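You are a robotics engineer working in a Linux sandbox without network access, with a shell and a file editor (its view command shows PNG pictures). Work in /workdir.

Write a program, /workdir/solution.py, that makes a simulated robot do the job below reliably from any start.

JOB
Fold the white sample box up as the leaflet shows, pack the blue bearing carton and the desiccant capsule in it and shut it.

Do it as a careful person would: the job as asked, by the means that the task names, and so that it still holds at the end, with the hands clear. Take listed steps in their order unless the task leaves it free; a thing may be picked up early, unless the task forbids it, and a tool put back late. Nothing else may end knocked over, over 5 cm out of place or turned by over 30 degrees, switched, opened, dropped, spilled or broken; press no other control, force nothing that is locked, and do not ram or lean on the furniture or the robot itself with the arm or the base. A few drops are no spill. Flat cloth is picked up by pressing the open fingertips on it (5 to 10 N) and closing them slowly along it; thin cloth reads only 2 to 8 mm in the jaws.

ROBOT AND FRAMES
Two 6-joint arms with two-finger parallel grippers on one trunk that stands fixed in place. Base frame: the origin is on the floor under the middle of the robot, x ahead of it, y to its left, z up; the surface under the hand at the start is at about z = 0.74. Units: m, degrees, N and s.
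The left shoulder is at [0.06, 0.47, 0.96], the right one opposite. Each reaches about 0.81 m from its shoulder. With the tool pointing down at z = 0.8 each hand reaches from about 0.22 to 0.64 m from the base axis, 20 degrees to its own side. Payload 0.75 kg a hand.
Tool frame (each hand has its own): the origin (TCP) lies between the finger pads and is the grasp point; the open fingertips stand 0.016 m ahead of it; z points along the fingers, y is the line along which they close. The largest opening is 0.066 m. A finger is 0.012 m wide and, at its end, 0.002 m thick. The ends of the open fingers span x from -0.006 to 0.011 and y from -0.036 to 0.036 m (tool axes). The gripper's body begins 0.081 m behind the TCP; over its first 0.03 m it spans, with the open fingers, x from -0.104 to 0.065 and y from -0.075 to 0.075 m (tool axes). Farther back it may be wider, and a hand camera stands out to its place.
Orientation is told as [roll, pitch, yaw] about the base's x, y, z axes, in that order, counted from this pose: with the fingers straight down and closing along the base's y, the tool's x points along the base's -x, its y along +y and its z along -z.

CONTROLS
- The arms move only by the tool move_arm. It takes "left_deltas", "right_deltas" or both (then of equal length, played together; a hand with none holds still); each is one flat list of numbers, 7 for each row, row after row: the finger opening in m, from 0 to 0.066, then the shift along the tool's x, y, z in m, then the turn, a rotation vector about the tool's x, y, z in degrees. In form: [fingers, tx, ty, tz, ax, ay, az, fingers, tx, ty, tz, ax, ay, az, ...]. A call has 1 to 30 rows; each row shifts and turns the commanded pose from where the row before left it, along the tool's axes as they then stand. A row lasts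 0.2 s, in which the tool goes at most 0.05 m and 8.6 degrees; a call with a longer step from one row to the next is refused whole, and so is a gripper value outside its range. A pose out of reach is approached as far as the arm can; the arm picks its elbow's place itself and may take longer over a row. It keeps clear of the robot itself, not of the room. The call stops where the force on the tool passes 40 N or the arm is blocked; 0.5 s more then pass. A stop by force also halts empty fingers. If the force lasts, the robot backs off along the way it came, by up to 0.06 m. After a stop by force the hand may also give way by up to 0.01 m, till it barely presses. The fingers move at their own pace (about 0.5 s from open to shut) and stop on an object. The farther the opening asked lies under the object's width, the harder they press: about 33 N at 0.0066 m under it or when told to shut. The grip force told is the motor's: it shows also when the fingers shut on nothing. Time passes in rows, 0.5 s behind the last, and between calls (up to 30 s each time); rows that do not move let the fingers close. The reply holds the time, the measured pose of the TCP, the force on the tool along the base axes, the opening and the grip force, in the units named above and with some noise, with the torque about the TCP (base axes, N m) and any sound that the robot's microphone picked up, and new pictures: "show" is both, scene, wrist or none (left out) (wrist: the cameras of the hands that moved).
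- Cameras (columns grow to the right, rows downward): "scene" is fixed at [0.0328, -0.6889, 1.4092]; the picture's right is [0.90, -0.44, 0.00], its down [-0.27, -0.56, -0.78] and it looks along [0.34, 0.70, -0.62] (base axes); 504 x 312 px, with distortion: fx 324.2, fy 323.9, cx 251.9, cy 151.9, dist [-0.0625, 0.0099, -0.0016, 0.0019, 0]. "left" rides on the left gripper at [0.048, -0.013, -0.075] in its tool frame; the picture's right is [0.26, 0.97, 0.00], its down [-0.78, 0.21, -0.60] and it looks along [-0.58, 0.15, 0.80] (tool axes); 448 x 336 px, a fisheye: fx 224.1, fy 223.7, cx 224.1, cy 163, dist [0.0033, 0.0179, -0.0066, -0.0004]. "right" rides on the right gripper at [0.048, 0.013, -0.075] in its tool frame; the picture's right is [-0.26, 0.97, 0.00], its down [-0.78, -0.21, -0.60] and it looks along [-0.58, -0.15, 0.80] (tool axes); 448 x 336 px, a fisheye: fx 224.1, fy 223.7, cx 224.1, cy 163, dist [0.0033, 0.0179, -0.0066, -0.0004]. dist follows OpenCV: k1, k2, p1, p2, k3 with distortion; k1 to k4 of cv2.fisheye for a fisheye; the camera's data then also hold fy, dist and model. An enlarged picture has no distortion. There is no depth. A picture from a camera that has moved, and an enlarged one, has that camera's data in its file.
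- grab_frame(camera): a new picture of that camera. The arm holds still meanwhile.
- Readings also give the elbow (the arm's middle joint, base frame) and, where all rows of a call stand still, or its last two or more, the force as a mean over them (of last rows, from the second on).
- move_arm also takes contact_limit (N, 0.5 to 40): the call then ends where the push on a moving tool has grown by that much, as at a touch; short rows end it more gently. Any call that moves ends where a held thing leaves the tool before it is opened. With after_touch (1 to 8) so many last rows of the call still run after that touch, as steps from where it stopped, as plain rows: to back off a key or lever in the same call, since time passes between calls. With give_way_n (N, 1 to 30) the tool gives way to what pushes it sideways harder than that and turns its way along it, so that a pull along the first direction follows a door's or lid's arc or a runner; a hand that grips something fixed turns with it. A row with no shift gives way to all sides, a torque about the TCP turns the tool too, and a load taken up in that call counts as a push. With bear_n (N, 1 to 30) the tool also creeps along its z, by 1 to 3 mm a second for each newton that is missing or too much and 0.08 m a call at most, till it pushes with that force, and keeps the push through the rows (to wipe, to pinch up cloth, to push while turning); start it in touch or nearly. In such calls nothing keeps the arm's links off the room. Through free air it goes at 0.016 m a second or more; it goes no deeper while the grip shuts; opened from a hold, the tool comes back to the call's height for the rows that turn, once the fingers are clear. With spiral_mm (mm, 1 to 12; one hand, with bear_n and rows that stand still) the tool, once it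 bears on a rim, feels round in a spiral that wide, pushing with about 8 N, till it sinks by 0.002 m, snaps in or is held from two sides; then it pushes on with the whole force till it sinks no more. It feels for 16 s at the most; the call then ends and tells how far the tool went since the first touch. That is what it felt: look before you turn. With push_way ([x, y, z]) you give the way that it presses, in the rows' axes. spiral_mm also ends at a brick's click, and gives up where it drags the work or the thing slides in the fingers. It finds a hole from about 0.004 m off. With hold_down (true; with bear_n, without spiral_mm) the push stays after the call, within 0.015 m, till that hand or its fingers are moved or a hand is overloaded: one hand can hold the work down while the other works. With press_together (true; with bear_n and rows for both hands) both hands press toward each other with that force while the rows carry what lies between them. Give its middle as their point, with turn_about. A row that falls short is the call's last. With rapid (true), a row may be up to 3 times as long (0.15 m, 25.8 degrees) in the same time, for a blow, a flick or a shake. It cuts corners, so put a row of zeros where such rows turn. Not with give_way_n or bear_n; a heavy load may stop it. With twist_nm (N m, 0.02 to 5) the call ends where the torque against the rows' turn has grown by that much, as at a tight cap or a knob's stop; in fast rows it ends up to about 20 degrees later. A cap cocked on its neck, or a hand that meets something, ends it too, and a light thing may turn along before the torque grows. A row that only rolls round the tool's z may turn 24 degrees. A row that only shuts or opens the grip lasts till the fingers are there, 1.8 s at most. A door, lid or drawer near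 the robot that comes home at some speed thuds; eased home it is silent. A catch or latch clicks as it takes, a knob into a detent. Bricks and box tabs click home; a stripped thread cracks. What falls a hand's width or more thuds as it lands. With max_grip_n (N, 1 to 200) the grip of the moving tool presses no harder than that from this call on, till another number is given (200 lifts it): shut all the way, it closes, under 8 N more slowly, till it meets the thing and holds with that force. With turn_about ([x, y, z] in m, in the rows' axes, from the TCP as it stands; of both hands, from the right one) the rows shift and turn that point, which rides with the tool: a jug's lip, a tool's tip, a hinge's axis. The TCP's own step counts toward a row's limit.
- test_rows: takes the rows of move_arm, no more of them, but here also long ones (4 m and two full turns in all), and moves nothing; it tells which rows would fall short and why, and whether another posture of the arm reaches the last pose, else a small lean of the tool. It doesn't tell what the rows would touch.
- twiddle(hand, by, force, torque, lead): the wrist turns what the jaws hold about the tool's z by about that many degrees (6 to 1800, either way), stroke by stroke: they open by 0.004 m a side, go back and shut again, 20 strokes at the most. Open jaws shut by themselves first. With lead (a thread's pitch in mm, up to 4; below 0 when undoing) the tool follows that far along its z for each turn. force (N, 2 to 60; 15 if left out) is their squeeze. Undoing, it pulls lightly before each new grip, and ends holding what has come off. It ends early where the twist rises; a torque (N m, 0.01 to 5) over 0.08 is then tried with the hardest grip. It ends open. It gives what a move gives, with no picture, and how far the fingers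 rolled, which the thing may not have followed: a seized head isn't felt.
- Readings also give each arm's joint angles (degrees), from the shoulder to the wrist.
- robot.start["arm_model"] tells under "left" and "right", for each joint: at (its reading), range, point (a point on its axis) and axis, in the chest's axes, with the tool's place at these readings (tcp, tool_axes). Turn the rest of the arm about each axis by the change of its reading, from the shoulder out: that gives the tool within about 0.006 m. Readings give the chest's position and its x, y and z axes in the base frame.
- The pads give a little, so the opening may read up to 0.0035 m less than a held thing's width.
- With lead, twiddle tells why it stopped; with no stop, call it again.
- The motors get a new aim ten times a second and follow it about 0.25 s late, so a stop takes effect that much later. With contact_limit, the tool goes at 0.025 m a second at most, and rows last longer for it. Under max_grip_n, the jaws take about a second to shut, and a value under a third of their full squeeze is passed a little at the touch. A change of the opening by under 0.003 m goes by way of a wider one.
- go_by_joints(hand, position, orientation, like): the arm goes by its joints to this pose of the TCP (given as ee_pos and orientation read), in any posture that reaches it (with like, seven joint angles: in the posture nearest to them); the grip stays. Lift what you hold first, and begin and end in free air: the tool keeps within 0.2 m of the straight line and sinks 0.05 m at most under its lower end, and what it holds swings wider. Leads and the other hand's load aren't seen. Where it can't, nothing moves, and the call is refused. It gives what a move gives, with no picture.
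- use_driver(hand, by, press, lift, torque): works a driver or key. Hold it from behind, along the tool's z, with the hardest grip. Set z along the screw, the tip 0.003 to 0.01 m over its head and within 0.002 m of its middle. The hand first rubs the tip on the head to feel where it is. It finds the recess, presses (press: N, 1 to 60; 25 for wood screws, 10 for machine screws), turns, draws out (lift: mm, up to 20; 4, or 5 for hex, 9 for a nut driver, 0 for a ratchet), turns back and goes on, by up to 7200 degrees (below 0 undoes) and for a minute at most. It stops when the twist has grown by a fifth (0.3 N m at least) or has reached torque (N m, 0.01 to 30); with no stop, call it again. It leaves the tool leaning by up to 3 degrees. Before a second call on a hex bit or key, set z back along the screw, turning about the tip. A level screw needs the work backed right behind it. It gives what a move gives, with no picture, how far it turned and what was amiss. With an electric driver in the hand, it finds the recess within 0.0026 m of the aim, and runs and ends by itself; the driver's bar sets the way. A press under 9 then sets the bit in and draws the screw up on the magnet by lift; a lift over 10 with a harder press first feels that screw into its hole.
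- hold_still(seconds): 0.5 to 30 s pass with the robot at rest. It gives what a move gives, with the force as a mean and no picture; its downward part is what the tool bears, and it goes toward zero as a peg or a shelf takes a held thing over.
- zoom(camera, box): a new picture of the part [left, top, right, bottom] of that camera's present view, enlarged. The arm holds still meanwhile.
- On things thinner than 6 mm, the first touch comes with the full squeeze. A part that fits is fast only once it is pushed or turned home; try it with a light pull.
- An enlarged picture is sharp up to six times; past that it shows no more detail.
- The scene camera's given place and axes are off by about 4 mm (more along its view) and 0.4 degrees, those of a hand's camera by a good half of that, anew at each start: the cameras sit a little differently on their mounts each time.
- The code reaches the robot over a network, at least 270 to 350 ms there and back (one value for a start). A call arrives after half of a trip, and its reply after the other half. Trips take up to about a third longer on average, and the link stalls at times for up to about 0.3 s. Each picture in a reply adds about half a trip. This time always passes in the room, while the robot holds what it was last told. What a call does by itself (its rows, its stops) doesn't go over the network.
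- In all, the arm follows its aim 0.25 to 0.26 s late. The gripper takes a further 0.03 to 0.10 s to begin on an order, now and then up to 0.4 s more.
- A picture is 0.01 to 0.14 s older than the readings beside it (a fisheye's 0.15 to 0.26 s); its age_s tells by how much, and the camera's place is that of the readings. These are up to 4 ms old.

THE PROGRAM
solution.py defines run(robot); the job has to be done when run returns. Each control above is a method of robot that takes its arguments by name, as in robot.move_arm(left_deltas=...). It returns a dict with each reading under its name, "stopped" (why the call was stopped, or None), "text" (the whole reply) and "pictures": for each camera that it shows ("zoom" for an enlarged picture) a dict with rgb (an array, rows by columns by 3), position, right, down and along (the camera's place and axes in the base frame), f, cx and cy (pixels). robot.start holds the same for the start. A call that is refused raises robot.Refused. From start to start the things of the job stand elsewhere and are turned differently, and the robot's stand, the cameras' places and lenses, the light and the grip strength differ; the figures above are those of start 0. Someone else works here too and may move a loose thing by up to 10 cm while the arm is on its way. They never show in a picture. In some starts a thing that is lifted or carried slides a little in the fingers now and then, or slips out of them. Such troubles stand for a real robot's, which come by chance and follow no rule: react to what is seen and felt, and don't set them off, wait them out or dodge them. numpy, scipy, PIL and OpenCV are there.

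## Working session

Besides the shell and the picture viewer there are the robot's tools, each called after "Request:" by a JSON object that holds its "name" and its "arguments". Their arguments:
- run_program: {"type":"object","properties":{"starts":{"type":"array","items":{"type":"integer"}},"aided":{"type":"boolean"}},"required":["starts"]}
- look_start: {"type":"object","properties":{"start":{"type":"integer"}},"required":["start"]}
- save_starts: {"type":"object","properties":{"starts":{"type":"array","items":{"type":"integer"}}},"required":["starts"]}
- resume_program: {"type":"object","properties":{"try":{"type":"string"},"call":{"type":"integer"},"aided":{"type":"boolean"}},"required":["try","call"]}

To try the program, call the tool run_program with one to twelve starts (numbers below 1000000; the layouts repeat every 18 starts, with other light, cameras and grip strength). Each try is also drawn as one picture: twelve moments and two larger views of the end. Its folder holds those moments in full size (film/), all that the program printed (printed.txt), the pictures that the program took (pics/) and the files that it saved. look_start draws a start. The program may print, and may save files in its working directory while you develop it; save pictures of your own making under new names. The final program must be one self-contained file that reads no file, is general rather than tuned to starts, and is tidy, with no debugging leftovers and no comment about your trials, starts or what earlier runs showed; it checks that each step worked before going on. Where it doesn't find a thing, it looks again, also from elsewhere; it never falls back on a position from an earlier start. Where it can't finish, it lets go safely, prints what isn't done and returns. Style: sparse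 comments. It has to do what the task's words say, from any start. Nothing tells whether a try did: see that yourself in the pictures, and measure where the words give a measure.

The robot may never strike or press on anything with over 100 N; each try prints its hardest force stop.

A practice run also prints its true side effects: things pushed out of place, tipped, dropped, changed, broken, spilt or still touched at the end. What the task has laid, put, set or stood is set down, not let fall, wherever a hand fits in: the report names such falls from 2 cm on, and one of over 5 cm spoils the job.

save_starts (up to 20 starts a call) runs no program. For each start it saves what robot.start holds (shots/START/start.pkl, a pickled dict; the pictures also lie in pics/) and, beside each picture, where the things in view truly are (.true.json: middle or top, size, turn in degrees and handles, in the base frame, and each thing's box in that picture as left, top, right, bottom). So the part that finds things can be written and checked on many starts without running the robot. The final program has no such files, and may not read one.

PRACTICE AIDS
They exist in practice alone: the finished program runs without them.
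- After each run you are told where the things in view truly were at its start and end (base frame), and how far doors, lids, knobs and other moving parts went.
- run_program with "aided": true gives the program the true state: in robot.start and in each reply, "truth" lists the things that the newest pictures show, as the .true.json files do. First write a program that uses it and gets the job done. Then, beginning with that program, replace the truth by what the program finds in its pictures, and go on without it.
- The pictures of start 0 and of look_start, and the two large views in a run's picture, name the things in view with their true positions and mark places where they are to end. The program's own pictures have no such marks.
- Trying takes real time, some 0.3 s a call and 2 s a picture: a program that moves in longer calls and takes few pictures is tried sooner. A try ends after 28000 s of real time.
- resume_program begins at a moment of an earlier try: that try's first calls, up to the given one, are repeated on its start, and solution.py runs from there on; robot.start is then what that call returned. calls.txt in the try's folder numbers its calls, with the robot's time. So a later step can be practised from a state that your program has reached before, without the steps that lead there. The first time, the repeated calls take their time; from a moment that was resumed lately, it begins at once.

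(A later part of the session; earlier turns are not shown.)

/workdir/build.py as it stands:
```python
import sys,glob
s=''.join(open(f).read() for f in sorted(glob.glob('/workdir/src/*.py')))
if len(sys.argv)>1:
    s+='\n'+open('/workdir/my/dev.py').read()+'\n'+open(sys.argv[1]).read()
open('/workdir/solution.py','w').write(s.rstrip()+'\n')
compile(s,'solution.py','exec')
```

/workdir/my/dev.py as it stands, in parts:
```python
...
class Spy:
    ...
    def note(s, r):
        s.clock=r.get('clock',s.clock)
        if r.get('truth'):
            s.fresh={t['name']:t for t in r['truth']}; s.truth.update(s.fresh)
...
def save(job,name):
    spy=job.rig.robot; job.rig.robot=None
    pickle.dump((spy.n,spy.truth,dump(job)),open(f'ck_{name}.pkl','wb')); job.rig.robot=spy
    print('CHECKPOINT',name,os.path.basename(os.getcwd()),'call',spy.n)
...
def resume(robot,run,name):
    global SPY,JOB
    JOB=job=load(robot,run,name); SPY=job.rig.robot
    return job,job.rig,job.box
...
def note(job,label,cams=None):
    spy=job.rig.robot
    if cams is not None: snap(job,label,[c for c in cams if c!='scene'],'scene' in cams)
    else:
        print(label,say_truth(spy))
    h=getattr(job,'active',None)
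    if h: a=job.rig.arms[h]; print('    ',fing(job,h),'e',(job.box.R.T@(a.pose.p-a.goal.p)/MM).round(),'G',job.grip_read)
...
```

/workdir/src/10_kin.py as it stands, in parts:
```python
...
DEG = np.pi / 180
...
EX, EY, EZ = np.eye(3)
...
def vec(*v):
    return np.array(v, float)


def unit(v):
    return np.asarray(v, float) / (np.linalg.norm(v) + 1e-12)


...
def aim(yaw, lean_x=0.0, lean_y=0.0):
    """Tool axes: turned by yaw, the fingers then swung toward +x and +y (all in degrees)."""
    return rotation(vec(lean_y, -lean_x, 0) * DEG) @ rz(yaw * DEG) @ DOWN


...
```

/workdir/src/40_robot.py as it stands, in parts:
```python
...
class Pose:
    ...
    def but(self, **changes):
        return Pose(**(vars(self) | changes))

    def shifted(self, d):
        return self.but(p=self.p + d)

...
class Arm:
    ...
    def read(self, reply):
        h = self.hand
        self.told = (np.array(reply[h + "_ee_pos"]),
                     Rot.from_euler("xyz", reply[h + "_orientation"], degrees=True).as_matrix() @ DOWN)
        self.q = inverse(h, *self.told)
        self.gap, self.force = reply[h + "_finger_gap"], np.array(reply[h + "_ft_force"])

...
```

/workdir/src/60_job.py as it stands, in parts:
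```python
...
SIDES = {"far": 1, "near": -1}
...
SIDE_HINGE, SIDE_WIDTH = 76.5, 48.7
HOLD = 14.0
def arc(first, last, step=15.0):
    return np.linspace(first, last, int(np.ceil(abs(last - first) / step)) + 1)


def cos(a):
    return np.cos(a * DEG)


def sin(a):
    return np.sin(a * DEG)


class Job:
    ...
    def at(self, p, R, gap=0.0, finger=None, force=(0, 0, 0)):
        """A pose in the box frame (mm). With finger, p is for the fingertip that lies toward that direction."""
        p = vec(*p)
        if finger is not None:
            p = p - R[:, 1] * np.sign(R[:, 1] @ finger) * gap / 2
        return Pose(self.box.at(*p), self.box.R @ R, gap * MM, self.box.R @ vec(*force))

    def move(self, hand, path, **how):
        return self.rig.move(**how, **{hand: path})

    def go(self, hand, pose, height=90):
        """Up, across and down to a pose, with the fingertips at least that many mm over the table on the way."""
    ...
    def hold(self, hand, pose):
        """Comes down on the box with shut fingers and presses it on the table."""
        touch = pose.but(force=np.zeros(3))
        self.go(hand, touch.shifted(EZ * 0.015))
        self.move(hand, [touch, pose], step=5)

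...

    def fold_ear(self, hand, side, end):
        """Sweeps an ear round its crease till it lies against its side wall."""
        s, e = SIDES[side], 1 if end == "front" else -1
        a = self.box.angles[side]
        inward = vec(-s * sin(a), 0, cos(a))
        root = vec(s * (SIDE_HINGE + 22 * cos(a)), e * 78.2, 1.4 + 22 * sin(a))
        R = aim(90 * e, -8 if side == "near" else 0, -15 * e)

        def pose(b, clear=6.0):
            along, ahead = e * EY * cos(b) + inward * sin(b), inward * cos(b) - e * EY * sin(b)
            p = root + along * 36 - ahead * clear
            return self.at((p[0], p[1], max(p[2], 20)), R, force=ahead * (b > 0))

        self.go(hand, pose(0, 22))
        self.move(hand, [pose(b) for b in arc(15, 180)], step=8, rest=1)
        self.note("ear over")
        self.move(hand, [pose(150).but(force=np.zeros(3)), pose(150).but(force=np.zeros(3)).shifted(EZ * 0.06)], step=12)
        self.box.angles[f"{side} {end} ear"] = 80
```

Request:
{"name": "resume_program", "arguments": {"try": "039_start3", "call": 36, "aided": true}}

```text
start 3: the program ran to its end; ended at 166 s after 31 calls; force stops 0; side effects: sample box is still touched; picture: runs/040_start3/film.png
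truly, at the start (base frame, m): white sample box middle [0.365, -0.04, 0.741], turned -171.0 degrees; blue bearing carton middle [0.42, 0.308, 0.75], turned -102.0 degrees; white sample box inside top [0.365, -0.042, 0.743], turned -171.0 degrees; desiccant capsule middle [0.245, 0.352, 0.75], turned 86.0 degrees; white sample box right side middle [0.265, -0.056, 0.741], turned to -0.0 degrees (shut 90.0, open 0.0); white sample box front wall middle [0.347, 0.065, 0.741], turned to -0.0 degrees (shut 90.0, open 0.0); white sample box left side middle [0.464, -0.023, 0.741], turned to -0.0 degrees (shut 90.0, open 0.0); white sample box wall top middle [0.343, 0.092, 0.741], turned to -0.0 degrees (shut 90.0, open 0.0); white sample box back wall middle [0.382, -0.145, 0.741], turned to -0.0 degrees (shut 90.0, open 0.0); white sample box right front ear middle [0.247, 0.05, 0.741], turned to -0.0 degrees (shut 90.0, open 0.0); white sample box right back ear middle [0.282, -0.161, 0.741], turned to 0.0 degrees (shut 90.0, open 0.0); white sample box inner wall middle [0.338, 0.12, 0.741], turned to 0.0 degrees (shut 90.0, open 0.0); white sample box left front ear middle [0.447, 0.083, 0.741], turned to -0.0 degrees (shut 90.0, open 0.0); white sample box left back ear middle [0.482, -0.128, 0.741], turned to 0.0 degrees (shut 90.0, open 0.0); white sample box lid middle [0.399, -0.244, 0.741], turned to 0.0 degrees (shut 90.0, open 0.0); white sample box right lid wing middle [0.309, -0.262, 0.741], turned to 0.0 degrees (shut 90.0, open 0.0)
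truly, at the end (base frame, m): white sample box middle [0.343, -0.076, 0.741], turned 179.0 degrees; blue bearing carton middle [0.42, 0.308, 0.75], turned -102.0 degrees; white sample box inside top [0.343, -0.078, 0.743], turned 179.0 degrees; white sample box left side middle [0.429, -0.077, 0.765], turned to 69.4 degrees (shut 90.0, open 0.0); white sample box front wall middle [0.345, 0.03, 0.742], turned to 0.0 degrees (shut 90.0, open 0.0); white sample box right side middle [0.255, -0.075, 0.763], turned to 61.4 degrees (shut 90.0, open 0.0); white sample box right front ear middle [0.257, 0.033, 0.763], turned to 0.1 degrees (shut 90.0, open 0.0); white sample box wall top middle [0.345, 0.058, 0.742], turned to 0.8 degrees (shut 90.0, open 0.0); white sample box left back ear middle [0.428, -0.183, 0.764], turned to -1.4 degrees (shut 90.0, open 0.0); white sample box left front ear middle [0.431, 0.03, 0.764], turned to -1.4 degrees (shut 90.0, open 0.0); white sample box inner wall middle [0.346, 0.085, 0.742], turned to -0.0 degrees (shut 90.0, open 0.0); white sample box back wall middle [0.342, -0.182, 0.741], turned to 0.1 degrees (shut 90.0, open 0.0); white sample box right back ear middle [0.254, -0.181, 0.763], turned to 0.3 degrees (shut 90.0, open 0.0); white sample box left lid wing middle [0.431, -0.288, 0.742], turned to 0.2 degrees (shut 90.0, open 0.0); white sample box lid middle [0.34, -0.283, 0.742], turned to -0.1 degrees (shut 90.0, open 0.0); white sample box right lid wing middle [0.25, -0.285, 0.742], turned to 0.3 degrees (shut 90.0, open 0.0)
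truly, parts that move: white sample box right side turns from 90 (shut) to 0 (open) degrees: -0 at the start, -0 to 123.2 on the way, 61.4 at the end; white sample box front wall turns from 90 (shut) to 0 (open) degrees: -0 at the start, -0.1 to 0.7 on the way, 0 at the end; white sample box left side turns from 90 (shut) to 0 (open) degrees: -0 at the start, -0 to 134.9 on the way, 69.4 at the end; white sample box wall top turns from 90 (shut) to 0 (open) degrees: -0 at the start, -0 to 1.3 on the way, 0.8 at the end; white sample box back wall turns from 90 (shut) to 0 (open) degrees: -0 at the start, -0.1 to 0.1 on the way, 0.1 at the end; white sample box right front ear turns from 90 (shut) to 0 (open) degrees: -0 at the start, -0 to 0.3 on the way, 0.1 at the end; white sample box right back ear turns from 90 (shut) to 0 (open) degrees: 0 at the start, 0 to 0.3 on the way, 0.3 at the end; white sample box inner wall turns from 90 (shut) to 0 (open) degrees: 0 at the start, 0 to 0 on the way, -0 at the end
38 [41|96s] box 0.382 -0.079 z0.741 4.6 tilt0 near=3
     r+[-15.9 -16.8  42.6] -[-80.9 -15.1  31.7] lean[9.6 1. ] g65.9 F[ 1.  1. -8.] e [ 33. -11.   5.] G 0.3
38 [44|104s] box 0.383 -0.079 z0.741 5.1 tilt0 near=31
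     r+[-42.   -5.   32.2] -[-107.2   -7.7   23.1] lean[7.9 0.1] g65.9 F[-11.  -3.  -9.] e [ 7. -1. -2.] G 0.3
72 [45|106s] box 0.383 -0.078 z0.741 5.1 tilt0 near=72
     r+[-14.7  -2.9  48.1] -[-80.   -3.7  38.7] lean[8.2 1.4] g65.9 F[-12.  -8.   3.] e [9. 2. 5.] G 0.3
over [46|109s] box 0.383 -0.079 z0.741 5.1 tilt0 near=123
     r+[-20.3  -3.8  32.7] -[-49.8  -3.4  26.1] lean[12.5  9.9] g30.3 F[-10.  -7.   8.] e [ 0.  2. -1.] G 0.3
free [48|112s] box 0.383 -0.079 z0.741 5.1 tilt0 near=62
     r+[-78.8  -4.5  74.2] -[-108.3   -4.4   68.8] lean[10.4  1. ] g30.0 F[ 2.  0. -8.] e [ 2.  1. -1.] G 0.0
CHECKPOINT near 040_start3 call 48
drag [55|130s] box 0.345 -0.076 z0.742 0.6 tilt0 near=62
     r+[  -0.3 -148.5   32.8] -[  -0.3 -148.5   32.8] lean[ 0.  15.2] g0.0 F[ 1.  3. -8.] e [-0.  1. -0.] G 21.3
38 [60|149s] box 0.344 -0.077 z0.741 -0.6 tilt0 far=8 near=61
     r+[77.7 22.  23.6] -[12.9 19.5 35.5] lean[-10.4   1.8] g66.0 F[13. 15. -6.] e [-37.  26.  -3.] G 0.1
38 [63|157s] box 0.343 -0.076 z0.741 -0.6 tilt0 far=43 near=61
     r+[110.7  -4.2  26.1] -[45.6 -2.3 36.4] lean[-8.9  2.6] g66.0 F[23.  8. -4.] e [-3.  2.  2.] G 0.1
72 [64|159s] box 0.343 -0.076 z0.741 -0.6 tilt0 far=79 near=61
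     r+[83.9 -0.  35.1] -[18.5  1.  44.3] lean[-8.   2.1] g66.0 F[17. 10. -4.] e [-5.  6.  1.] G 0.1
over [65|162s] box 0.343 -0.076 z0.741 -0.6 tilt0 far=135 near=61
     r+[50.4 -0.9 29.2] -[20.1 -1.7 35.5] lean[-11.9  10.3] g30.9 F[14. 11. -1.] e [-0.  4.  2.] G 0.1
free [67|165s] box 0.343 -0.076 z0.741 -0.6 tilt0 far=69 fFE=-1 fBE=-1 near=61
     r+[111.8  -5.4  68.5] -[82.2 -5.3 73.7] lean[-10.1   1.2] g30.0 F[-16. -13.   0.] e [ 2. -0. -2.] G 0.1
CHECKPOINT far 040_start3 call 67
```

```bash
cd /workdir; cat runs/040_start3/log.txt | cut -c1-220
```

```text
raise_side>go [37|82s] box 0.373 -0.083 z0.742 1.1 tilt0 T=1 |l [ -3 116 30] e[-1 1 -3] g0 F[ 5 -8 -7] |r*[-97 -5 19] e[2 0 1] g66 F[0 1 4] 
hold>go [38|87s] box 0.373 -0.083 z0.742 1.1 tilt0 T=1 |l*[24 23 16] e[ 2 -2 -2] g0 F[-8 10 6] |r [-97 -6 18] e[ 1 -1 -0] g66 F[-0 2 4] 
raise_side>hold [39|89s] box 0.373 -0.082 z0.741 1.1 tilt0 T=1 |l*[24 24 3] e[ 2 -1 0] g0 F[-1 -0 19] |r [-97 -6 18] e[ 1 -1 -0] g66 F[ 0 -1 3] 
raise_side [40|91s] box 0.373 -0.082 z0.741 1.1 tilt0 T=1 |l [24 24 3] e[ 2 -1 0] g0 F[-1 1 19] |r*[-95 -3  4] e[-3 2 1] g66 F[-12 -9  6] 
raise_side [41|96s] box 0.382 -0.079 z0.741 4.6 tilt0 near=3 |l*[27 29 3] e[5 4 0] g0 F[ 9 -1 20] |r*[-48 -16 37] e[ 33 -11  5] g66 F[ 1 1 -8] 
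raise_side [42|97s] box 0.382 -0.079 z0.741 4.6 tilt0 near=3 |l*[27 29 3] e[5 4 0] g0 F[-4 8 24] |r*[-99 -6 37] e[ 1 -1 -1] g66 F[ 6 11 -5] 
raise_side [43|100s] box 0.382 -0.079 z0.741 4.6 tilt0 near=3 |l [27 29 3] e[5 4 0] g0 F[-4 7 24] |r*[-91 -6  4] e[ 1 -1 0] g66 F[-9 -8 5] 
raise_side [44|104s] box 0.383 -0.079 z0.741 5.1 tilt0 near=31 |l*[28 30 3] e[6 5 0] g0 F[ 9 1 20] |r*[-75 -6 28] e[ 7 -1 -2] g66 F[-11 -3 -9] 
raise_side [45|106s] box 0.383 -0.078 z0.741 5.1 tilt0 near=72 |l*[28 30 3] e[ 6 5 -0] g0 F[ 6 -1 22] |r*[-47 -3 43] e[9 2 5] g66 F[-12 -8  3] 
raise_side [46|109s] box 0.383 -0.079 z0.741 5.1 tilt0 near=123 |l*[28 30 3] e[ 6 5 -0] g0 F[-4 7 24] |r*[-35 -4 29] e[ 0 2 -1] g30 F[-10 -7  8] 
raise_side [47|112s] box 0.383 -0.079 z0.741 5.1 tilt0 near=62 |l [28 29 3] e[ 6 4 -0] g0 F[-3 6 24] |r*[-94 -4 71] e[ 2 1 -1] g30 F[ 2 0 -8] 
drag>go [49|118s] box 0.384 -0.082 z0.742 5.1 tilt0 near=62 |l*[ -0 106 17] e[-0 1 -1] g0 F[1 0 4] |r [-103  0  74] e[3 2 2] g30 F[ 1 2 -6] 
drag>go [50|123s] box 0.384 -0.082 z0.742 5.1 tilt0 near=62 |l [ -0 106 16] e[-0 1 -2] g0 F[0 0 4] |r*[ -2 -149  17] e[-2 1 -1] g0 F[2 1 5] 
drag [51|124s] box 0.385 -0.083 z0.741 5.1 tilt0 near=62 |l*[ 0 105  6] e[ 0 -0 3] g0 F[-9 13 13] |r*[ -3 -149  3] e[-3 1 -0] g0 F[-4 -3 9] 
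drag [52|126s] box 0.385 -0.083 z0.741 5.1 tilt0 near=62 |l*[ 1 104  6] e[ 1 -1 3] g0 F[-0 0 16] |r*[ -3 -149  2] e[-3 1 -1] g0 F[ 0 -0 19] 
drag [53|128s] box 0.346 -0.076 z0.742 0.6 tilt0 near=62 |l*[ 8 110  6] e[8 5 3] g0 F[10 -9 2] |r*[  6 -152  3] e[ 6 -2 -0] g0 F[10 4 2] 
drag [54|130s] box 0.345 -0.076 z0.742 0.6 tilt0 near=62 |l*[ -2 106 32] e[-2 1 -1] g0 F[ 5 -7 -8] |r*[ -0 -149  33] e[-0 1 -0] g0 F[ 1 3 -8] 
raise_side>go [56|135s] box 0.345 -0.076 z0.742 0.6 tilt0 near=62 |l [-12 110 33] e[-2 1 -0] g0 F[ 4 -5 -8] |r*[99 -6 17] e[ 0 -1 -2] g66 F[2 2 4] 
hold>go [57|140s] box 0.345 -0.076 z0.742 0.6 tilt0 near=62 |l*[-22 25 17] e[ 0 -0 -1] g0 F[-5 9 6] |r [98 -6 15] e[-0 -1 -3] g66 F[-0 -0 3] 
raise_side>hold [58|142s] box 0.345 -0.076 z0.741 0.6 tilt0 near=62 |l*[-20 24  4] e[ 2 -1 1] g0 F[-4 4 22] |r [98 -6 15] e[-1 -1 -4] g66 F[-1 -1 4] 
raise_side [59|144s] box 0.345 -0.076 z0.741 0.6 tilt0 near=62 |l [-20 24  4] e[ 2 -1 1] g0 F[-4 5 20] |r*[93 -6 3] e[ 0 -1 0] g66 F[20 11 -2] 
raise_side [60|149s] box 0.344 -0.077 z0.741 -0.6 tilt0 far=8 near=61 |l*[-20 24  3] e[ 2 -1 0] g0 F[-8 -1 19] |r*[45 21 30] e[-37 26 -3] g66 F[13 15 -6] 
raise_side [61|151s] box 0.344 -0.076 z0.741 -0.6 tilt0 far=8 near=61 |l*[-20 25  4] e[ 2 -0 1] g0 F[-3 -1 18] |r*[100 -4 37] e[-0 1 -2] g66 F[-15 -12  2] 
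raise_side [62|154s] box 0.344 -0.076 z0.741 -0.6 tilt0 far=8 near=61 |l [-21 25  3] e[ 1 -0 0] g0 F[-3 -1 19] |r*[92 -4 4] e[-0 1 0] g66 F[18 10 -3] 
raise_side [63|157s] box 0.343 -0.076 z0.741 -0.6 tilt0 far=43 near=61 |l*[-21 25  3] e[ 1 -0 0] g0 F[-12  7 24] |r*[78 -3 31] e[-3 2 2] g66 F[23 8 -4] 
raise_side [64|159s] box 0.343 -0.076 z0.741 -0.6 tilt0 far=79 near=61 |l*[-21 25  3] e[ 1 -0 0] g0 F[-5 4 22] |r*[51 0 40] e[-5 6 1] g66 F[17 10 -4] 
raise_side [65|162s] box 0.343 -0.076 z0.741 -0.6 tilt0 far=135 near=61 |l*[-21 25  3] e[ 1 -0 0] g0 F[-1 0 21] |r*[35 -1 32] e[-0 4 2] g31 F[14 11 -1] 
raise_side [66|165s] box 0.343 -0.076 z0.741 -0.6 tilt0 far=69 fFE=-1 fBE=-1 near=61 |l [-21 25  3] e[ 1 -0 0] g0 F[-2 2 20] |r*[97 -5 71] e[ 2 -0 -2] g30 F[-16 -13  0] 
```

```bash
cd /workdir
cat > my/e2.py <<'E'
def experiment(robot):
    job,rig,box=resume(robot,'040','far'); job.look()
    job.go('left',job.at((0,120,90),aim(90,0,-15)))
    job.hold('right',job.at((0,-30,3),aim(0,0,25),force=(0,0,-HOLD)))
    job.note('held',['scene','right'])
    for side in SIDES:
        job.fold_ear('left',side,'front'); job.note(side+' ear',['scene','right']); job.look()
    save(job,'ears')
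E
python3 build.py my/e2.py; LIM=15 LX=.4925 python3 my/mock.py 3
```

```text
  ! _mv:846<go:634<fold_ear:712 leaflet=12(l:rail w:leaflet)
  ! _mv:846<fold_ear:713 joint=7(left q2)
  ! _mv:846<fold_ear:715 joint=9(left q2)
CHECKPOINT ears mock call 76
clock 35
```

Request:
{"name": "resume_program", "arguments": {"try": "040_start3", "call": 67, "aided": true}}

```text
start 3: the program ran to its end; ended at 197 s after 12 calls; force stops 1, the hardest at 40 N; side effects: sample box is still touched; sample box right front ear is still touched; picture: runs/041_start3/film.png
truly, at the start (base frame, m): white sample box middle [0.365, -0.04, 0.741], turned -171.0 degrees; blue bearing carton middle [0.42, 0.308, 0.75], turned -102.0 degrees; white sample box inside top [0.365, -0.042, 0.743], turned -171.0 degrees; desiccant capsule middle [0.245, 0.352, 0.75], turned 86.0 degrees; white sample box right side middle [0.265, -0.056, 0.741], turned to -0.0 degrees (shut 90.0, open 0.0); white sample box front wall middle [0.347, 0.065, 0.741], turned to -0.0 degrees (shut 90.0, open 0.0); white sample box left side middle [0.464, -0.023, 0.741], turned to -0.0 degrees (shut 90.0, open 0.0); white sample box wall top middle [0.343, 0.092, 0.741], turned to -0.0 degrees (shut 90.0, open 0.0); white sample box back wall middle [0.382, -0.145, 0.741], turned to -0.0 degrees (shut 90.0, open 0.0); white sample box right front ear middle [0.247, 0.05, 0.741], turned to -0.0 degrees (shut 90.0, open 0.0); white sample box right back ear middle [0.282, -0.161, 0.741], turned to 0.0 degrees (shut 90.0, open 0.0); white sample box inner wall middle [0.338, 0.12, 0.741], turned to 0.0 degrees (shut 90.0, open 0.0); white sample box left front ear middle [0.447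, 0.083, 0.741], turned to -0.0 degrees (shut 90.0, open 0.0); white sample box left back ear middle [0.482, -0.128, 0.741], turned to 0.0 degrees (shut 90.0, open 0.0); white sample box lid middle [0.399, -0.244, 0.741], turned to 0.0 degrees (shut 90.0, open 0.0); white sample box right lid wing middle [0.309, -0.262, 0.741], turned to 0.0 degrees (shut 90.0, open 0.0)
truly, at the end (base frame, m): white sample box middle [0.355, -0.087, 0.741], turned 175.0 degrees; blue bearing carton middle [0.42, 0.308, 0.75], turned -102.0 degrees; white sample box inside top [0.355, -0.088, 0.743], turned 175.0 degrees; white sample box right front ear middle [0.277, 0.028, 0.764], turned to 1.4 degrees (shut 90.0, open 0.0); white sample box back wall middle [0.347, -0.192, 0.742], turned to 0.2 degrees (shut 90.0, open 0.0); white sample box left side middle [0.444, -0.094, 0.763], turned to 58.7 degrees (shut 90.0, open 0.0); white sample box right side middle [0.267, -0.079, 0.763], turned to 62.3 degrees (shut 90.0, open 0.0); white sample box left back ear middle [0.436, -0.199, 0.762], turned to -1.3 degrees (shut 90.0, open 0.0); white sample box front wall middle [0.364, 0.019, 0.742], turned to 0.7 degrees (shut 90.0, open 0.0); white sample box right back ear middle [0.259, -0.185, 0.763], turned to 0.3 degrees (shut 90.0, open 0.0); white sample box wall top middle [0.366, 0.047, 0.742], turned to 0.5 degrees (shut 90.0, open 0.0); white sample box inner wall middle [0.368, 0.075, 0.743], turned to 0.1 degrees (shut 90.0, open 0.0); white sample box left front ear middle [0.426, -0.014, 0.778], turned to 90.0 degrees (shut 90.0, open 0.0); white sample box lid middle [0.338, -0.293, 0.742], turned to -0.2 degrees (shut 90.0, open 0.0); white sample box left lid wing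 middle [0.429, -0.304, 0.742], turned to 0.2 degrees (shut 90.0, open 0.0); white sample box right lid wing middle [0.248, -0.289, 0.742], turned to 0.3 degrees (shut 90.0, open 0.0)
truly, parts that move: white sample box right side turns from 90 (shut) to 0 (open) degrees: -0 at the start, -0 to 123.2 on the way, 62.3 at the end; white sample box front wall turns from 90 (shut) to 0 (open) degrees: -0 at the start, -0.1 to 0.7 on the way, 0.7 at the end; white sample box left side turns from 90 (shut) to 0 (open) degrees: -0 at the start, -0 to 134.9 on the way, 58.7 at the end; white sample box wall top turns from 90 (shut) to 0 (open) degrees: -0 at the start, -0 to 1.1 on the way, 0.5 at the end; white sample box back wall turns from 90 (shut) to 0 (open) degrees: -0 at the start, -0.1 to 0.2 on the way, 0.2 at the end; white sample box right front ear turns from 90 (shut) to 0 (open) degrees: -0 at the start, -1.8 to 1.4 on the way, 1.4 at the end; white sample box right back ear turns from 90 (shut) to 0 (open) degrees: 0 at the start, 0 to 0.3 on the way, 0.3 at the end; white sample box inner wall turns from 90 (shut) to 0 (open) degrees: 0 at the start, 0 to 0.1 on the way, 0.1 at the end
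held [72|178s] box 0.344 -0.077 z0.741 -0.6 tilt0 far=69 fFE=-1 fBE=-1 near=61
     r+[  0.6 -28.7   3.3] -[  0.6 -29.1   3.1] lean[ 0.3 24.6] g0.4 F[ 3.  4. 18.] e [1. 1. 0.] G 21.1
ear over [74|188s] box 0.344 -0.077 z0.741 -0.6 tilt0 far=59 fFE=172 fBE=-1 near=61
     l+[81.5 44.6 21.7] -[81.5 44.6 21.7] lean[  0.3 -14.6] g0.0 F[-15.  17.   3.] e [ 3.  2. -2.] G 21.4
far ear [77|190s] box 0.344 -0.077 z0.741 -0.6 tilt0 far=59 fFE=90 fBE=-1 near=61
     l+[59.8 50.5 82.8] -[59.8 50.5 82.8] lean[ -0.7 -14.3] g0.0 F[ 1. -1. -7.] e [-3.  0. -7.] G 21.3
move:579 < move:625 < _mv:846 < fold_ear:713 < experiment:870 < run:810 Trouble('stopped in row 9 (left hand): the force on the tool passed its limit at 40 N (the readings are from after the stop); the commanded pose is now the measured one')
```

```bash
cd /workdir; cat runs/041_start3/log.txt | cut -c1-220
```

```text
go [68|171s] box 0.344 -0.077 z0.741 -0.6 tilt0 far=69 fFE=-1 fBE=-1 near=61 |l*[ -2 120 89] e[-2 0 -1] g0 F[-1 1 -6] |r [100 -3 71] e[ 2 -0 -1] g30 F[-12 -10  1] 
hold>go [69|176s] box 0.344 -0.077 z0.741 -0.6 tilt0 far=69 fFE=-1 fBE=-1 near=61 |l [ -1 120 90] e[-1 -0 0] g0 F[ 1 0 -5] |r*[ 1 -28 17] e[ 1 2 -1] g0 F[1 1 4] 
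hold [70|178s] box 0.344 -0.077 z0.741 -0.6 tilt0 far=69 fFE=-1 fBE=-1 near=61 |l [ -1 119 91] e[-1 -1 1] g0 F[ 1 -2 -4] |r*[ 1 -29  3] e[1 1 0] g0 F[ 3 4 18] 
fold_ear>go [73|182s] box 0.344 -0.077 z0.741 -0.6 tilt0 far=65 fFE=-1 fBE=-1 near=61 |l*[109 114 26] e[ 4 -0 6] g0 F[ 4 -2 7] |r [ 1 -29  3] e[1 1 0] g0 F[ 1 2 19] 
fold_ear [74|188s] box 0.344 -0.077 z0.741 -0.6 tilt0 far=59 fFE=172 fBE=-1 near=61 |l*[82 45 22] e[ 3 2 -2] g0 F[-15 17  3] |r [ 0 -29  3] e[0 1 0] g0 F[ 2 2 20] 
fold_ear [75|190s] box 0.344 -0.077 z0.741 -0.6 tilt0 far=59 fFE=91 fBE=-1 near=61 |l*[60 50 83] e[-3 0 -7] g0 F[ 1 -1 -7] |r [ 0 -29  3] e[0 1 0] g0 F[ 1 2 20] 
fold_ear>go [78|194s] box 0.344 -0.078 z0.741 -0.6 tilt0 far=59 fFE=90 fBE=-1 near=39 nFE=-2 |l*[-121 112  20] e[-14 -2 -0] g0 F[-6 4 10] |r [ -0 -29  3] e[1 0 0] g0 F[-0 2 21] 
fold_ear [79|196s] box 0.355 -0.087 z0.741 -4.6 tilt0 far=59 fFE=90 fBE=-1 near=64 nFE=1 |l*[-84 104 36] e[-2 62 13] g0 F[ 2 -4 1] |r [ 9 -37  3] e[10 -8 -0] g0 F[-2 -1 2] stopped in row 9 (left hand): the force on the t
```

View /workdir/my/sheet.png

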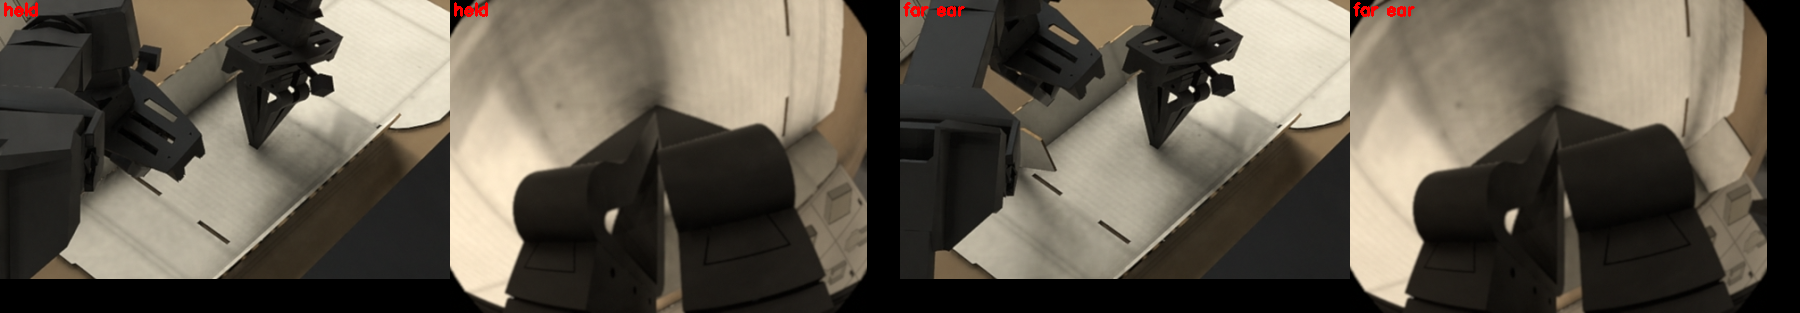

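```bash
cd /workdir; python3 - <<'E'
s=open('src/60_job.py').read()
i=s.index('    def fold_ear')
s=s[:i]+'''    def fold_ear(self, hand, side, end):
        """Sweeps an ear round its crease, nearly onto its side wall, with the outer one of the open fingers."""
        s, e = SIDES[side], 1 if end == "front" else -1
        a = self.box.angles[side]
        up, inward = vec(s * cos(a), 0, sin(a)), vec(-s * sin(a), 0, cos(a))

        def pose(b, clear=5.0, z=26):
            along, ahead = e * EY * cos(b) + inward * sin(b), unit((inward * cos(b) - e * EY * sin(b)) * vec(1, 1, 0))
            p = vec(s * SIDE_HINGE, e * 78.2, 1.4) + along * 39
            p = p + up * (z - p[2]) / up[2] - ahead * clear
            return self.at(p, aim(90 * e, -s * np.interp(b, [0, 130], [12, -3]), -22 * e), 40, s * EX, ahead * (b > 0))

        self.go(hand, pose(0, 10 + 20 * cos(a)), height=80)
        self.move(hand, [pose(b) for b in arc(15, 160)], step=8, rest=1)
        self.note("ear over")
        back = [pose(b).but(force=np.zeros(3)) for b in arc(135, 55, 20)]
        self.move(hand, back + [back[-1].shifted(EZ * 0.055)], step=15)
        self.box.angles[f"{side} {end} ear"] = 80
'''
open('src/60_job.py','w').write(s)
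E
cat > my/e2.py <<'E'
def experiment(robot):
    job,rig,box=resume(robot,'040','far'); job.look()
    job.go('left',job.at((0,120,90),aim(90,0,-15)))
    job.hold('right',job.at((0,-30,3),aim(0,0,25),force=(0,0,-HOLD)))
    for side in SIDES:
        job.fold_ear('left',side,'front'); job.note(side+' ear',['scene','left']); job.look()
    save(job,'ears')
E
python3 build.py my/e2.py; LIM=15 LX=.4925 python3 my/mock.py 3
```

```text
  ! _mv:846<go:634<fold_ear:711 leaflet=11(l:rail w:leaflet)
  ! _mv:846<go:634<fold_ear:711 joint=7(left q5) plate=-4(l:rail w:plate)
  ! _mv:846<fold_ear:712 joint=8(left q5) plate=-3(l:rail w:plate)
CHECKPOINT ears mock call 76
clock 35
```

```bash
cd /workdir; sed -i 's/\[12, -3\]), -22 \* e)/[8, -3]), -(16 + 7 * s) * e)/; s/clear=5.0, z=26/clear=5.0, z=29/' src/60_job.py; python3 build.py my/e2.py; LIM=15 LX=.4925 python3 my/mock.py 3
```

```text
  ! _mv:846<go:634<fold_ear:711 plate=15(l:rail w:plate)
  ! _mv:846<fold_ear:712 plate=15(l:rail w:plate) hands=0(l:lens r:rail)
  ! _mv:846<fold_ear:715 hands=2(l:lens r:rail)
CHECKPOINT ears mock call 76
clock 35
```

```bash
cd /workdir; sed -i 's/job.at((0,-30,3),aim(0,0,25)/job.at((0,-45,3),aim(0,0,30)/' my/e2.py; python3 build.py my/e2.py; LIM=15 LX=.4925 python3 my/mock.py 3
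```

```text
  ! _mv:846<go:634<fold_ear:711 plate=15(l:rail w:plate)
  ! _mv:846<fold_ear:712 plate=15(l:rail w:plate)
CHECKPOINT ears mock call 76
clock 35
```

Request:
{"name": "resume_program", "arguments": {"try": "040_start3", "call": 67, "aided": true}}

```text
start 3: the program ran to its end; ended at 202 s after 13 calls; force stops 0; side effects: sample box is still touched; picture: runs/042_start3/film.png
truly, at the start (base frame, m): white sample box middle [0.365, -0.04, 0.741], turned -171.0 degrees; blue bearing carton middle [0.42, 0.308, 0.75], turned -102.0 degrees; white sample box inside top [0.365, -0.042, 0.743], turned -171.0 degrees; desiccant capsule middle [0.245, 0.352, 0.75], turned 86.0 degrees; white sample box right side middle [0.265, -0.056, 0.741], turned to -0.0 degrees (shut 90.0, open 0.0); white sample box front wall middle [0.347, 0.065, 0.741], turned to -0.0 degrees (shut 90.0, open 0.0); white sample box left side middle [0.464, -0.023, 0.741], turned to -0.0 degrees (shut 90.0, open 0.0); white sample box wall top middle [0.343, 0.092, 0.741], turned to -0.0 degrees (shut 90.0, open 0.0); white sample box back wall middle [0.382, -0.145, 0.741], turned to -0.0 degrees (shut 90.0, open 0.0); white sample box right front ear middle [0.247, 0.05, 0.741], turned to -0.0 degrees (shut 90.0, open 0.0); white sample box right back ear middle [0.282, -0.161, 0.741], turned to 0.0 degrees (shut 90.0, open 0.0); white sample box inner wall middle [0.338, 0.12, 0.741], turned to 0.0 degrees (shut 90.0, open 0.0); white sample box left front ear middle [0.447, 0.083, 0.741], turned to -0.0 degrees (shut 90.0, open 0.0); white sample box left back ear middle [0.482, -0.128, 0.741], turned to 0.0 degrees (shut 90.0, open 0.0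); white sample box lid middle [0.399, -0.244, 0.741], turned to 0.0 degrees (shut 90.0, open 0.0); white sample box right lid wing middle [0.309, -0.262, 0.741], turned to 0.0 degrees (shut 90.0, open 0.0)
truly, at the end (base frame, m): white sample box middle [0.344, -0.076, 0.741], turned 179.0 degrees; blue bearing carton middle [0.42, 0.308, 0.75], turned -102.0 degrees; white sample box inside top [0.344, -0.078, 0.743], turned 179.0 degrees; desiccant capsule middle [0.245, 0.352, 0.75], turned 86.0 degrees; white sample box back wall middle [0.343, -0.183, 0.741], turned to 0.1 degrees (shut 90.0, open 0.0); white sample box right front ear middle [0.278, 0.005, 0.778], turned to 86.0 degrees (shut 90.0, open 0.0); white sample box left side middle [0.433, -0.077, 0.763], turned to 59.8 degrees (shut 90.0, open 0.0); white sample box left back ear middle [0.433, -0.183, 0.762], turned to -1.3 degrees (shut 90.0, open 0.0); white sample box right side middle [0.253, -0.075, 0.761], turned to 54.0 degrees (shut 90.0, open 0.0); white sample box right back ear middle [0.252, -0.181, 0.761], turned to 0.3 degrees (shut 90.0, open 0.0); white sample box front wall middle [0.346, 0.03, 0.742], turned to 0.0 degrees (shut 90.0, open 0.0); white sample box wall top middle [0.346, 0.058, 0.742], turned to 0.7 degrees (shut 90.0, open 0.0); white sample box inner wall middle [0.346, 0.085, 0.742], turned to -0.0 degrees (shut 90.0, open 0.0); white sample box left front ear middle [0.409, 0.006, 0.777], turned to 81.3 degrees (shut 90.0, open 0.0); white sample box lid middle [0.342, -0.284, 0.742], turned to -0.1 degrees (shut 90.0, open 0.0); white sample box left lid wing middle [0.433, -0.288, 0.742], turned to 0.2 degrees (shut 90.0, open 0.0)
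truly, parts that move: white sample box right side turns from 90 (shut) to 0 (open) degrees: -0 at the start, -0 to 61.4 on the way, 54 at the end; white sample box front wall turns from 90 (shut) to 0 (open) degrees: -0 at the start, -0 to -0 on the way, 0 at the end; white sample box left side turns from 90 (shut) to 0 (open) degrees: -0 at the start, -0 to 69.4 on the way, 59.8 at the end; white sample box wall top turns from 90 (shut) to 0 (open) degrees: -0 at the start, -0 to 0.8 on the way, 0.7 at the end; white sample box back wall turns from 90 (shut) to 0 (open) degrees: -0 at the start, -0 to 0.1 on the way, 0.1 at the end; white sample box right front ear turns from 90 (shut) to 0 (open) degrees: -0 at the start, -0 to 164.6 on the way, 86 at the end; white sample box right back ear turns from 90 (shut) to 0 (open) degrees: 0 at the start, 0 to 0.3 on the way, 0.3 at the end; white sample box inner wall turns from 90 (shut) to 0 (open) degrees: 0 at the start, 0 to 0 on the way, -0 at the end
ear over [72|186s] box 0.344 -0.076 z0.741 -0.6 tilt0 far=60 fFE=156 fBE=-1 near=61
     l+[32.5 44.  27.3] -[72.2 44.5 29.5] lean[  3.2 -23.3] g39.8 F[-11.  13.   3.] e [4. 1. 0.] G 0.0
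far ear [75|189s] box 0.344 -0.076 z0.741 -0.6 tilt0 far=60 fFE=81 fBE=-1 near=61
     l+[ 17.1 103.7  85. ] -[ 57.  103.2  82.5] lean[ -3.4 -23. ] g40.0 F[ 0.  0. -7.] e [ 2. -2. -1.] G 0.0
ear over [77|199s] box 0.344 -0.076 z0.741 -0.6 tilt0 far=60 fFE=81 fBE=-1 near=54 nFE=165
     l+[-76.7  39.7  29.8] -[-36.7  39.3  27.2] lean[-3.7 -9.3] g40.1 F[-5. 13.  3.] e [-5. -4.  1.] G 0.1
near ear [80|201s] box 0.344 -0.076 z0.741 -0.6 tilt0 far=60 fFE=81 fBE=-1 near=54 nFE=86
     l+[-59.6 105.6  82.1] -[-19.9 105.6  84.4] lean[ 3.3 -9.2] g39.8 F[-0. -1. -8.] e [-2.  1. -2.] G 0.0
CHECKPOINT ears 042_start3 call 80
```

```bash
cd /workdir; cat runs/042_start3/log.txt | cut -c1-220
```

```text
go [68|171s] box 0.344 -0.077 z0.742 -0.6 tilt0 far=69 fFE=-1 fBE=-1 near=61 |l*[ -1 121 88] e[-1 1 -2] g0 F[ 2 -2 -6] |r [100 -3 71] e[ 2 -0 -1] g30 F[-12 -10  1] 
hold>go [69|176s] box 0.344 -0.077 z0.742 -0.6 tilt0 far=69 fFE=-1 fBE=-1 near=61 |l [ -0 120 90] e[-0 0 -0] g0 F[ 2 -1 -5] |r*[ 1 -43 16] e[ 1 2 -2] g0 F[2 1 3] 
hold [70|178s] box 0.344 -0.076 z0.741 -0.6 tilt0 far=69 fFE=-1 fBE=-1 near=61 |l [ 0 120 90] e[0 0 0] g0 F[ 2 -3 -4] |r*[ 1 -43  3] e[1 2 0] g0 F[-1 0 20] 
fold_ear>go [71|180s] box 0.344 -0.076 z0.741 -0.6 tilt0 far=69 fFE=-1 fBE=-1 near=61 |l*[ 84 118 32] e[-0 0 -0] g40 F[-6 6 3] |r [ 1 -43  3] e[1 2 0] g0 F[-2 0 19] 
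fold_ear [72|186s] box 0.344 -0.076 z0.741 -0.6 tilt0 far=60 fFE=156 fBE=-1 near=61 |l*[52 44 28] e[4 1 0] g40 F[-11 13  3] |r [ 1 -43  3] e[1 2 0] g0 F[-1 1 21] 
fold_ear [73|189s] box 0.344 -0.076 z0.741 -0.6 tilt0 far=60 fFE=81 fBE=-1 near=61 |l*[ 37 103 84] e[ 2 -2 -1] g40 F[ 0 0 -7] |r [ 1 -43  3] e[1 2 0] g0 F[-1 0 20] 
fold_ear>go [76|193s] box 0.344 -0.076 z0.741 -0.6 tilt0 far=60 fFE=81 fBE=-1 near=61 |l*[-89 119 31] e[ 2 2 -1] g40 F[ 0 -1 4] |r [ -0 -43  3] e[1 2 0] g0 F[-1 -0 20] 
fold_ear [77|199s] box 0.344 -0.076 z0.741 -0.6 tilt0 far=60 fFE=81 fBE=-1 near=54 nFE=165 |l*[-57 39 29] e[-5 -4 1] g40 F[-5 13 3] |r [ -0 -43  3] e[1 2 0] g0 F[-1 0 22] 
fold_ear [78|201s] box 0.344 -0.076 z0.741 -0.6 tilt0 far=60 fFE=81 fBE=-1 near=54 nFE=86 |l*[-40 106 83] e[-2 1 -2] g40 F[-0 -1 -8] |r [ -0 -43  3] e[1 2 0] g0 F[-2 0 21] 
```

View /workdir/my/sheet.png

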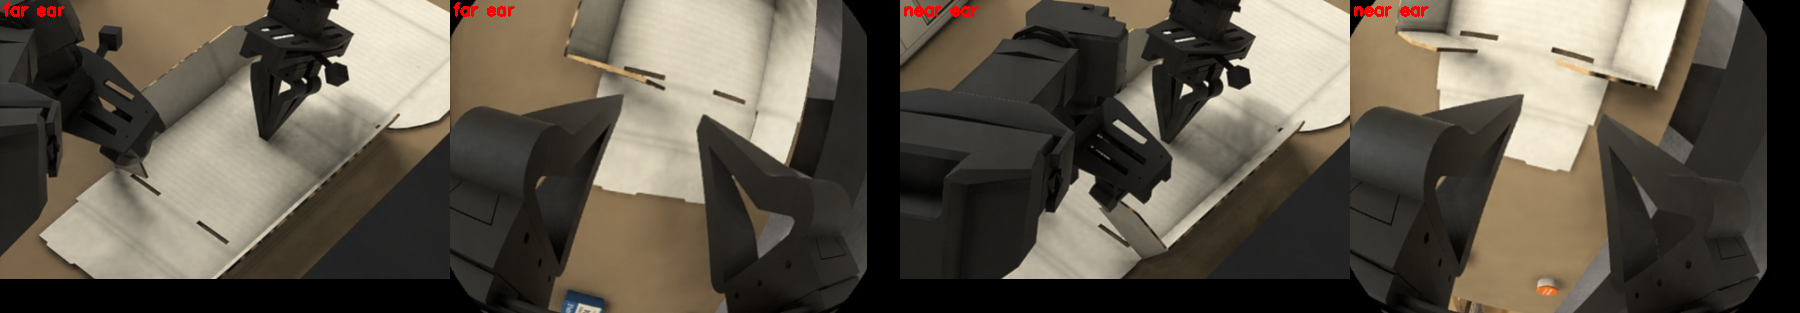

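```bash
cd /workdir; cat >> src/60_job.py <<'E'

    def straighten_side(self, hand, side, y):
        s, a = SIDES[side], self.box.angles[side]

        def pose(x, push=0.0):
            return self.at((s * x, y, 32), aim(90 * np.sign(y), -s * 6, -(16 + 7 * s) * np.sign(y)), 45, s * EX, (-s * push, 0, 0))

        clear = SIDE_HINGE + SIDE_WIDTH * cos(a) + 9
        self.go(hand, pose(clear), height=75)
        self.move(hand, [pose(77, 3)], step=8, rest=1)
        self.note("straight")
        self.move(hand, [pose(clear - 6), pose(clear - 6).shifted(EZ * 0.05)], step=12)

    def raise_front(self):
        def pose(f, r, push, lift, lean=-8):
            return self.at((0, 81.6 + r * cos(f), r * sin(f)), aim(0, 0, lean), 66, EY, (0, -push, lift))

        edge = 104.3
        self.go("left", pose(0, edge + 7, 0, 0).shifted(EZ * 0.015), height=75)
        self.move("left", [pose(0, edge + 7, 0, 0), pose(0, edge + 7, 0, -1.5), pose(0, edge, 3, -1.5)], step=5)
        self.move("left", [pose(0, edge, 4, -8), pose(0, edge, 7, -8), pose(2, edge, 7, 0), pose(10, edge, 7, 1), pose(22, edge - 1, 6, 1)], step=4)
        self.note("22")
        self.move("left", [pose(35, edge - 3, 4, 1), pose(50, edge - 6, 2, 1), pose(70, edge - 12, 2, 0), pose(90, edge - 16, 2, 0)], step=8)
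        self.note("90")
        self.move("left", [pose(70, edge - 12, 0, 0), pose(50, edge - 3, 0, 0), pose(38, edge + 15, 0, 0), pose(45, edge + 50, 0, 0)], step=15)
        self.box.angles["front"] = 45

    def roll_front(self):
        def jaws(outer, inner, force=(0, 0)):
            """The pose with one fingertip at each of two places (y, z)."""
            d = vec(*inner) - outer
            return self.at((0, *(outer + d / 2)), aim(0, 0, -np.arctan2(d[1], -d[0]) / DEG), np.hypot(*d), force=(0, *force))

        def lifting(f, r=84):
            tip = vec(81.6 + r * cos(f) + 2 * sin(f), 1.4 + r * sin(f))
            return jaws(tip + 52 * vec(cos(58), -sin(58)), tip, (-1, 0))

        def rolling(a, z):
            hinge = vec(81.6 + 6.7 * -sin(a / 2), 50.5 + 6.7 * cos(a / 2))
            tip = hinge + 32 * vec(-sin(a), cos(a)) + 1.4 * vec(cos(a), sin(a))
            return jaws(vec(82, z), tip, (-3, -5 * sin(min(a, 120))))

        f = self.box.angles["front"]
        self.go("left", lifting(f - 14, 125), height=70)
        self.move("left", [lifting(a) for a in arc(f - 6, 90)], step=10)
        self.note("lifted", ["scene"])
        self.move("left", [rolling(a, 32) for a in arc(40, 90)], step=6, turn=4)
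        self.note("r90", ["scene", "left"])
        self.move("left", [rolling(105, 30), rolling(120, 28), rolling(135, 26)], step=6, turn=4)
        self.note("r135", ["scene", "left"])
        self.move("left", [rolling(150, 23), rolling(165, 20)], step=6, turn=4)
        self.note("r165", ["scene", "left"])
        self.move("left", [rolling(180, 19)], step=6, turn=4, rest=1)
        self.note("r180", ["scene", "left"])
E
cat > my/e2.py <<'E'
def experiment(robot):
    job,rig,box=resume(robot,'042','ears'); job.look()
    for side in ('near','far'):
        job.straighten_side('left',side,48); job.note(side); job.look()
    job.raise_front(); job.note('front',['scene']); job.look()
    save(job,'front')
    job.roll_front()
    save(job,'roll')
E
python3 build.py my/e2.py; LIM=15 LX=.4925 python3 my/mock.py 3
```

```text
  ! _mv:900<go:634<straighten_side:725 joint=8(left q2)
  ! _mv:900<straighten_side:726 joint=9(left q2)
  ! _mv:900<straighten_side:728 joint=9(left q2)
CHECKPOINT front mock call 91
  ! _mv:900<roll_front:761 box=13(l:root+ b:inner)
  ! _mv:900<roll_front:763 box=-11(l:root+ b:inner)
  ! _mv:900<roll_front:765 box=12(l:root+ b:inner)
CHECKPOINT roll mock call 97
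clock 48
```

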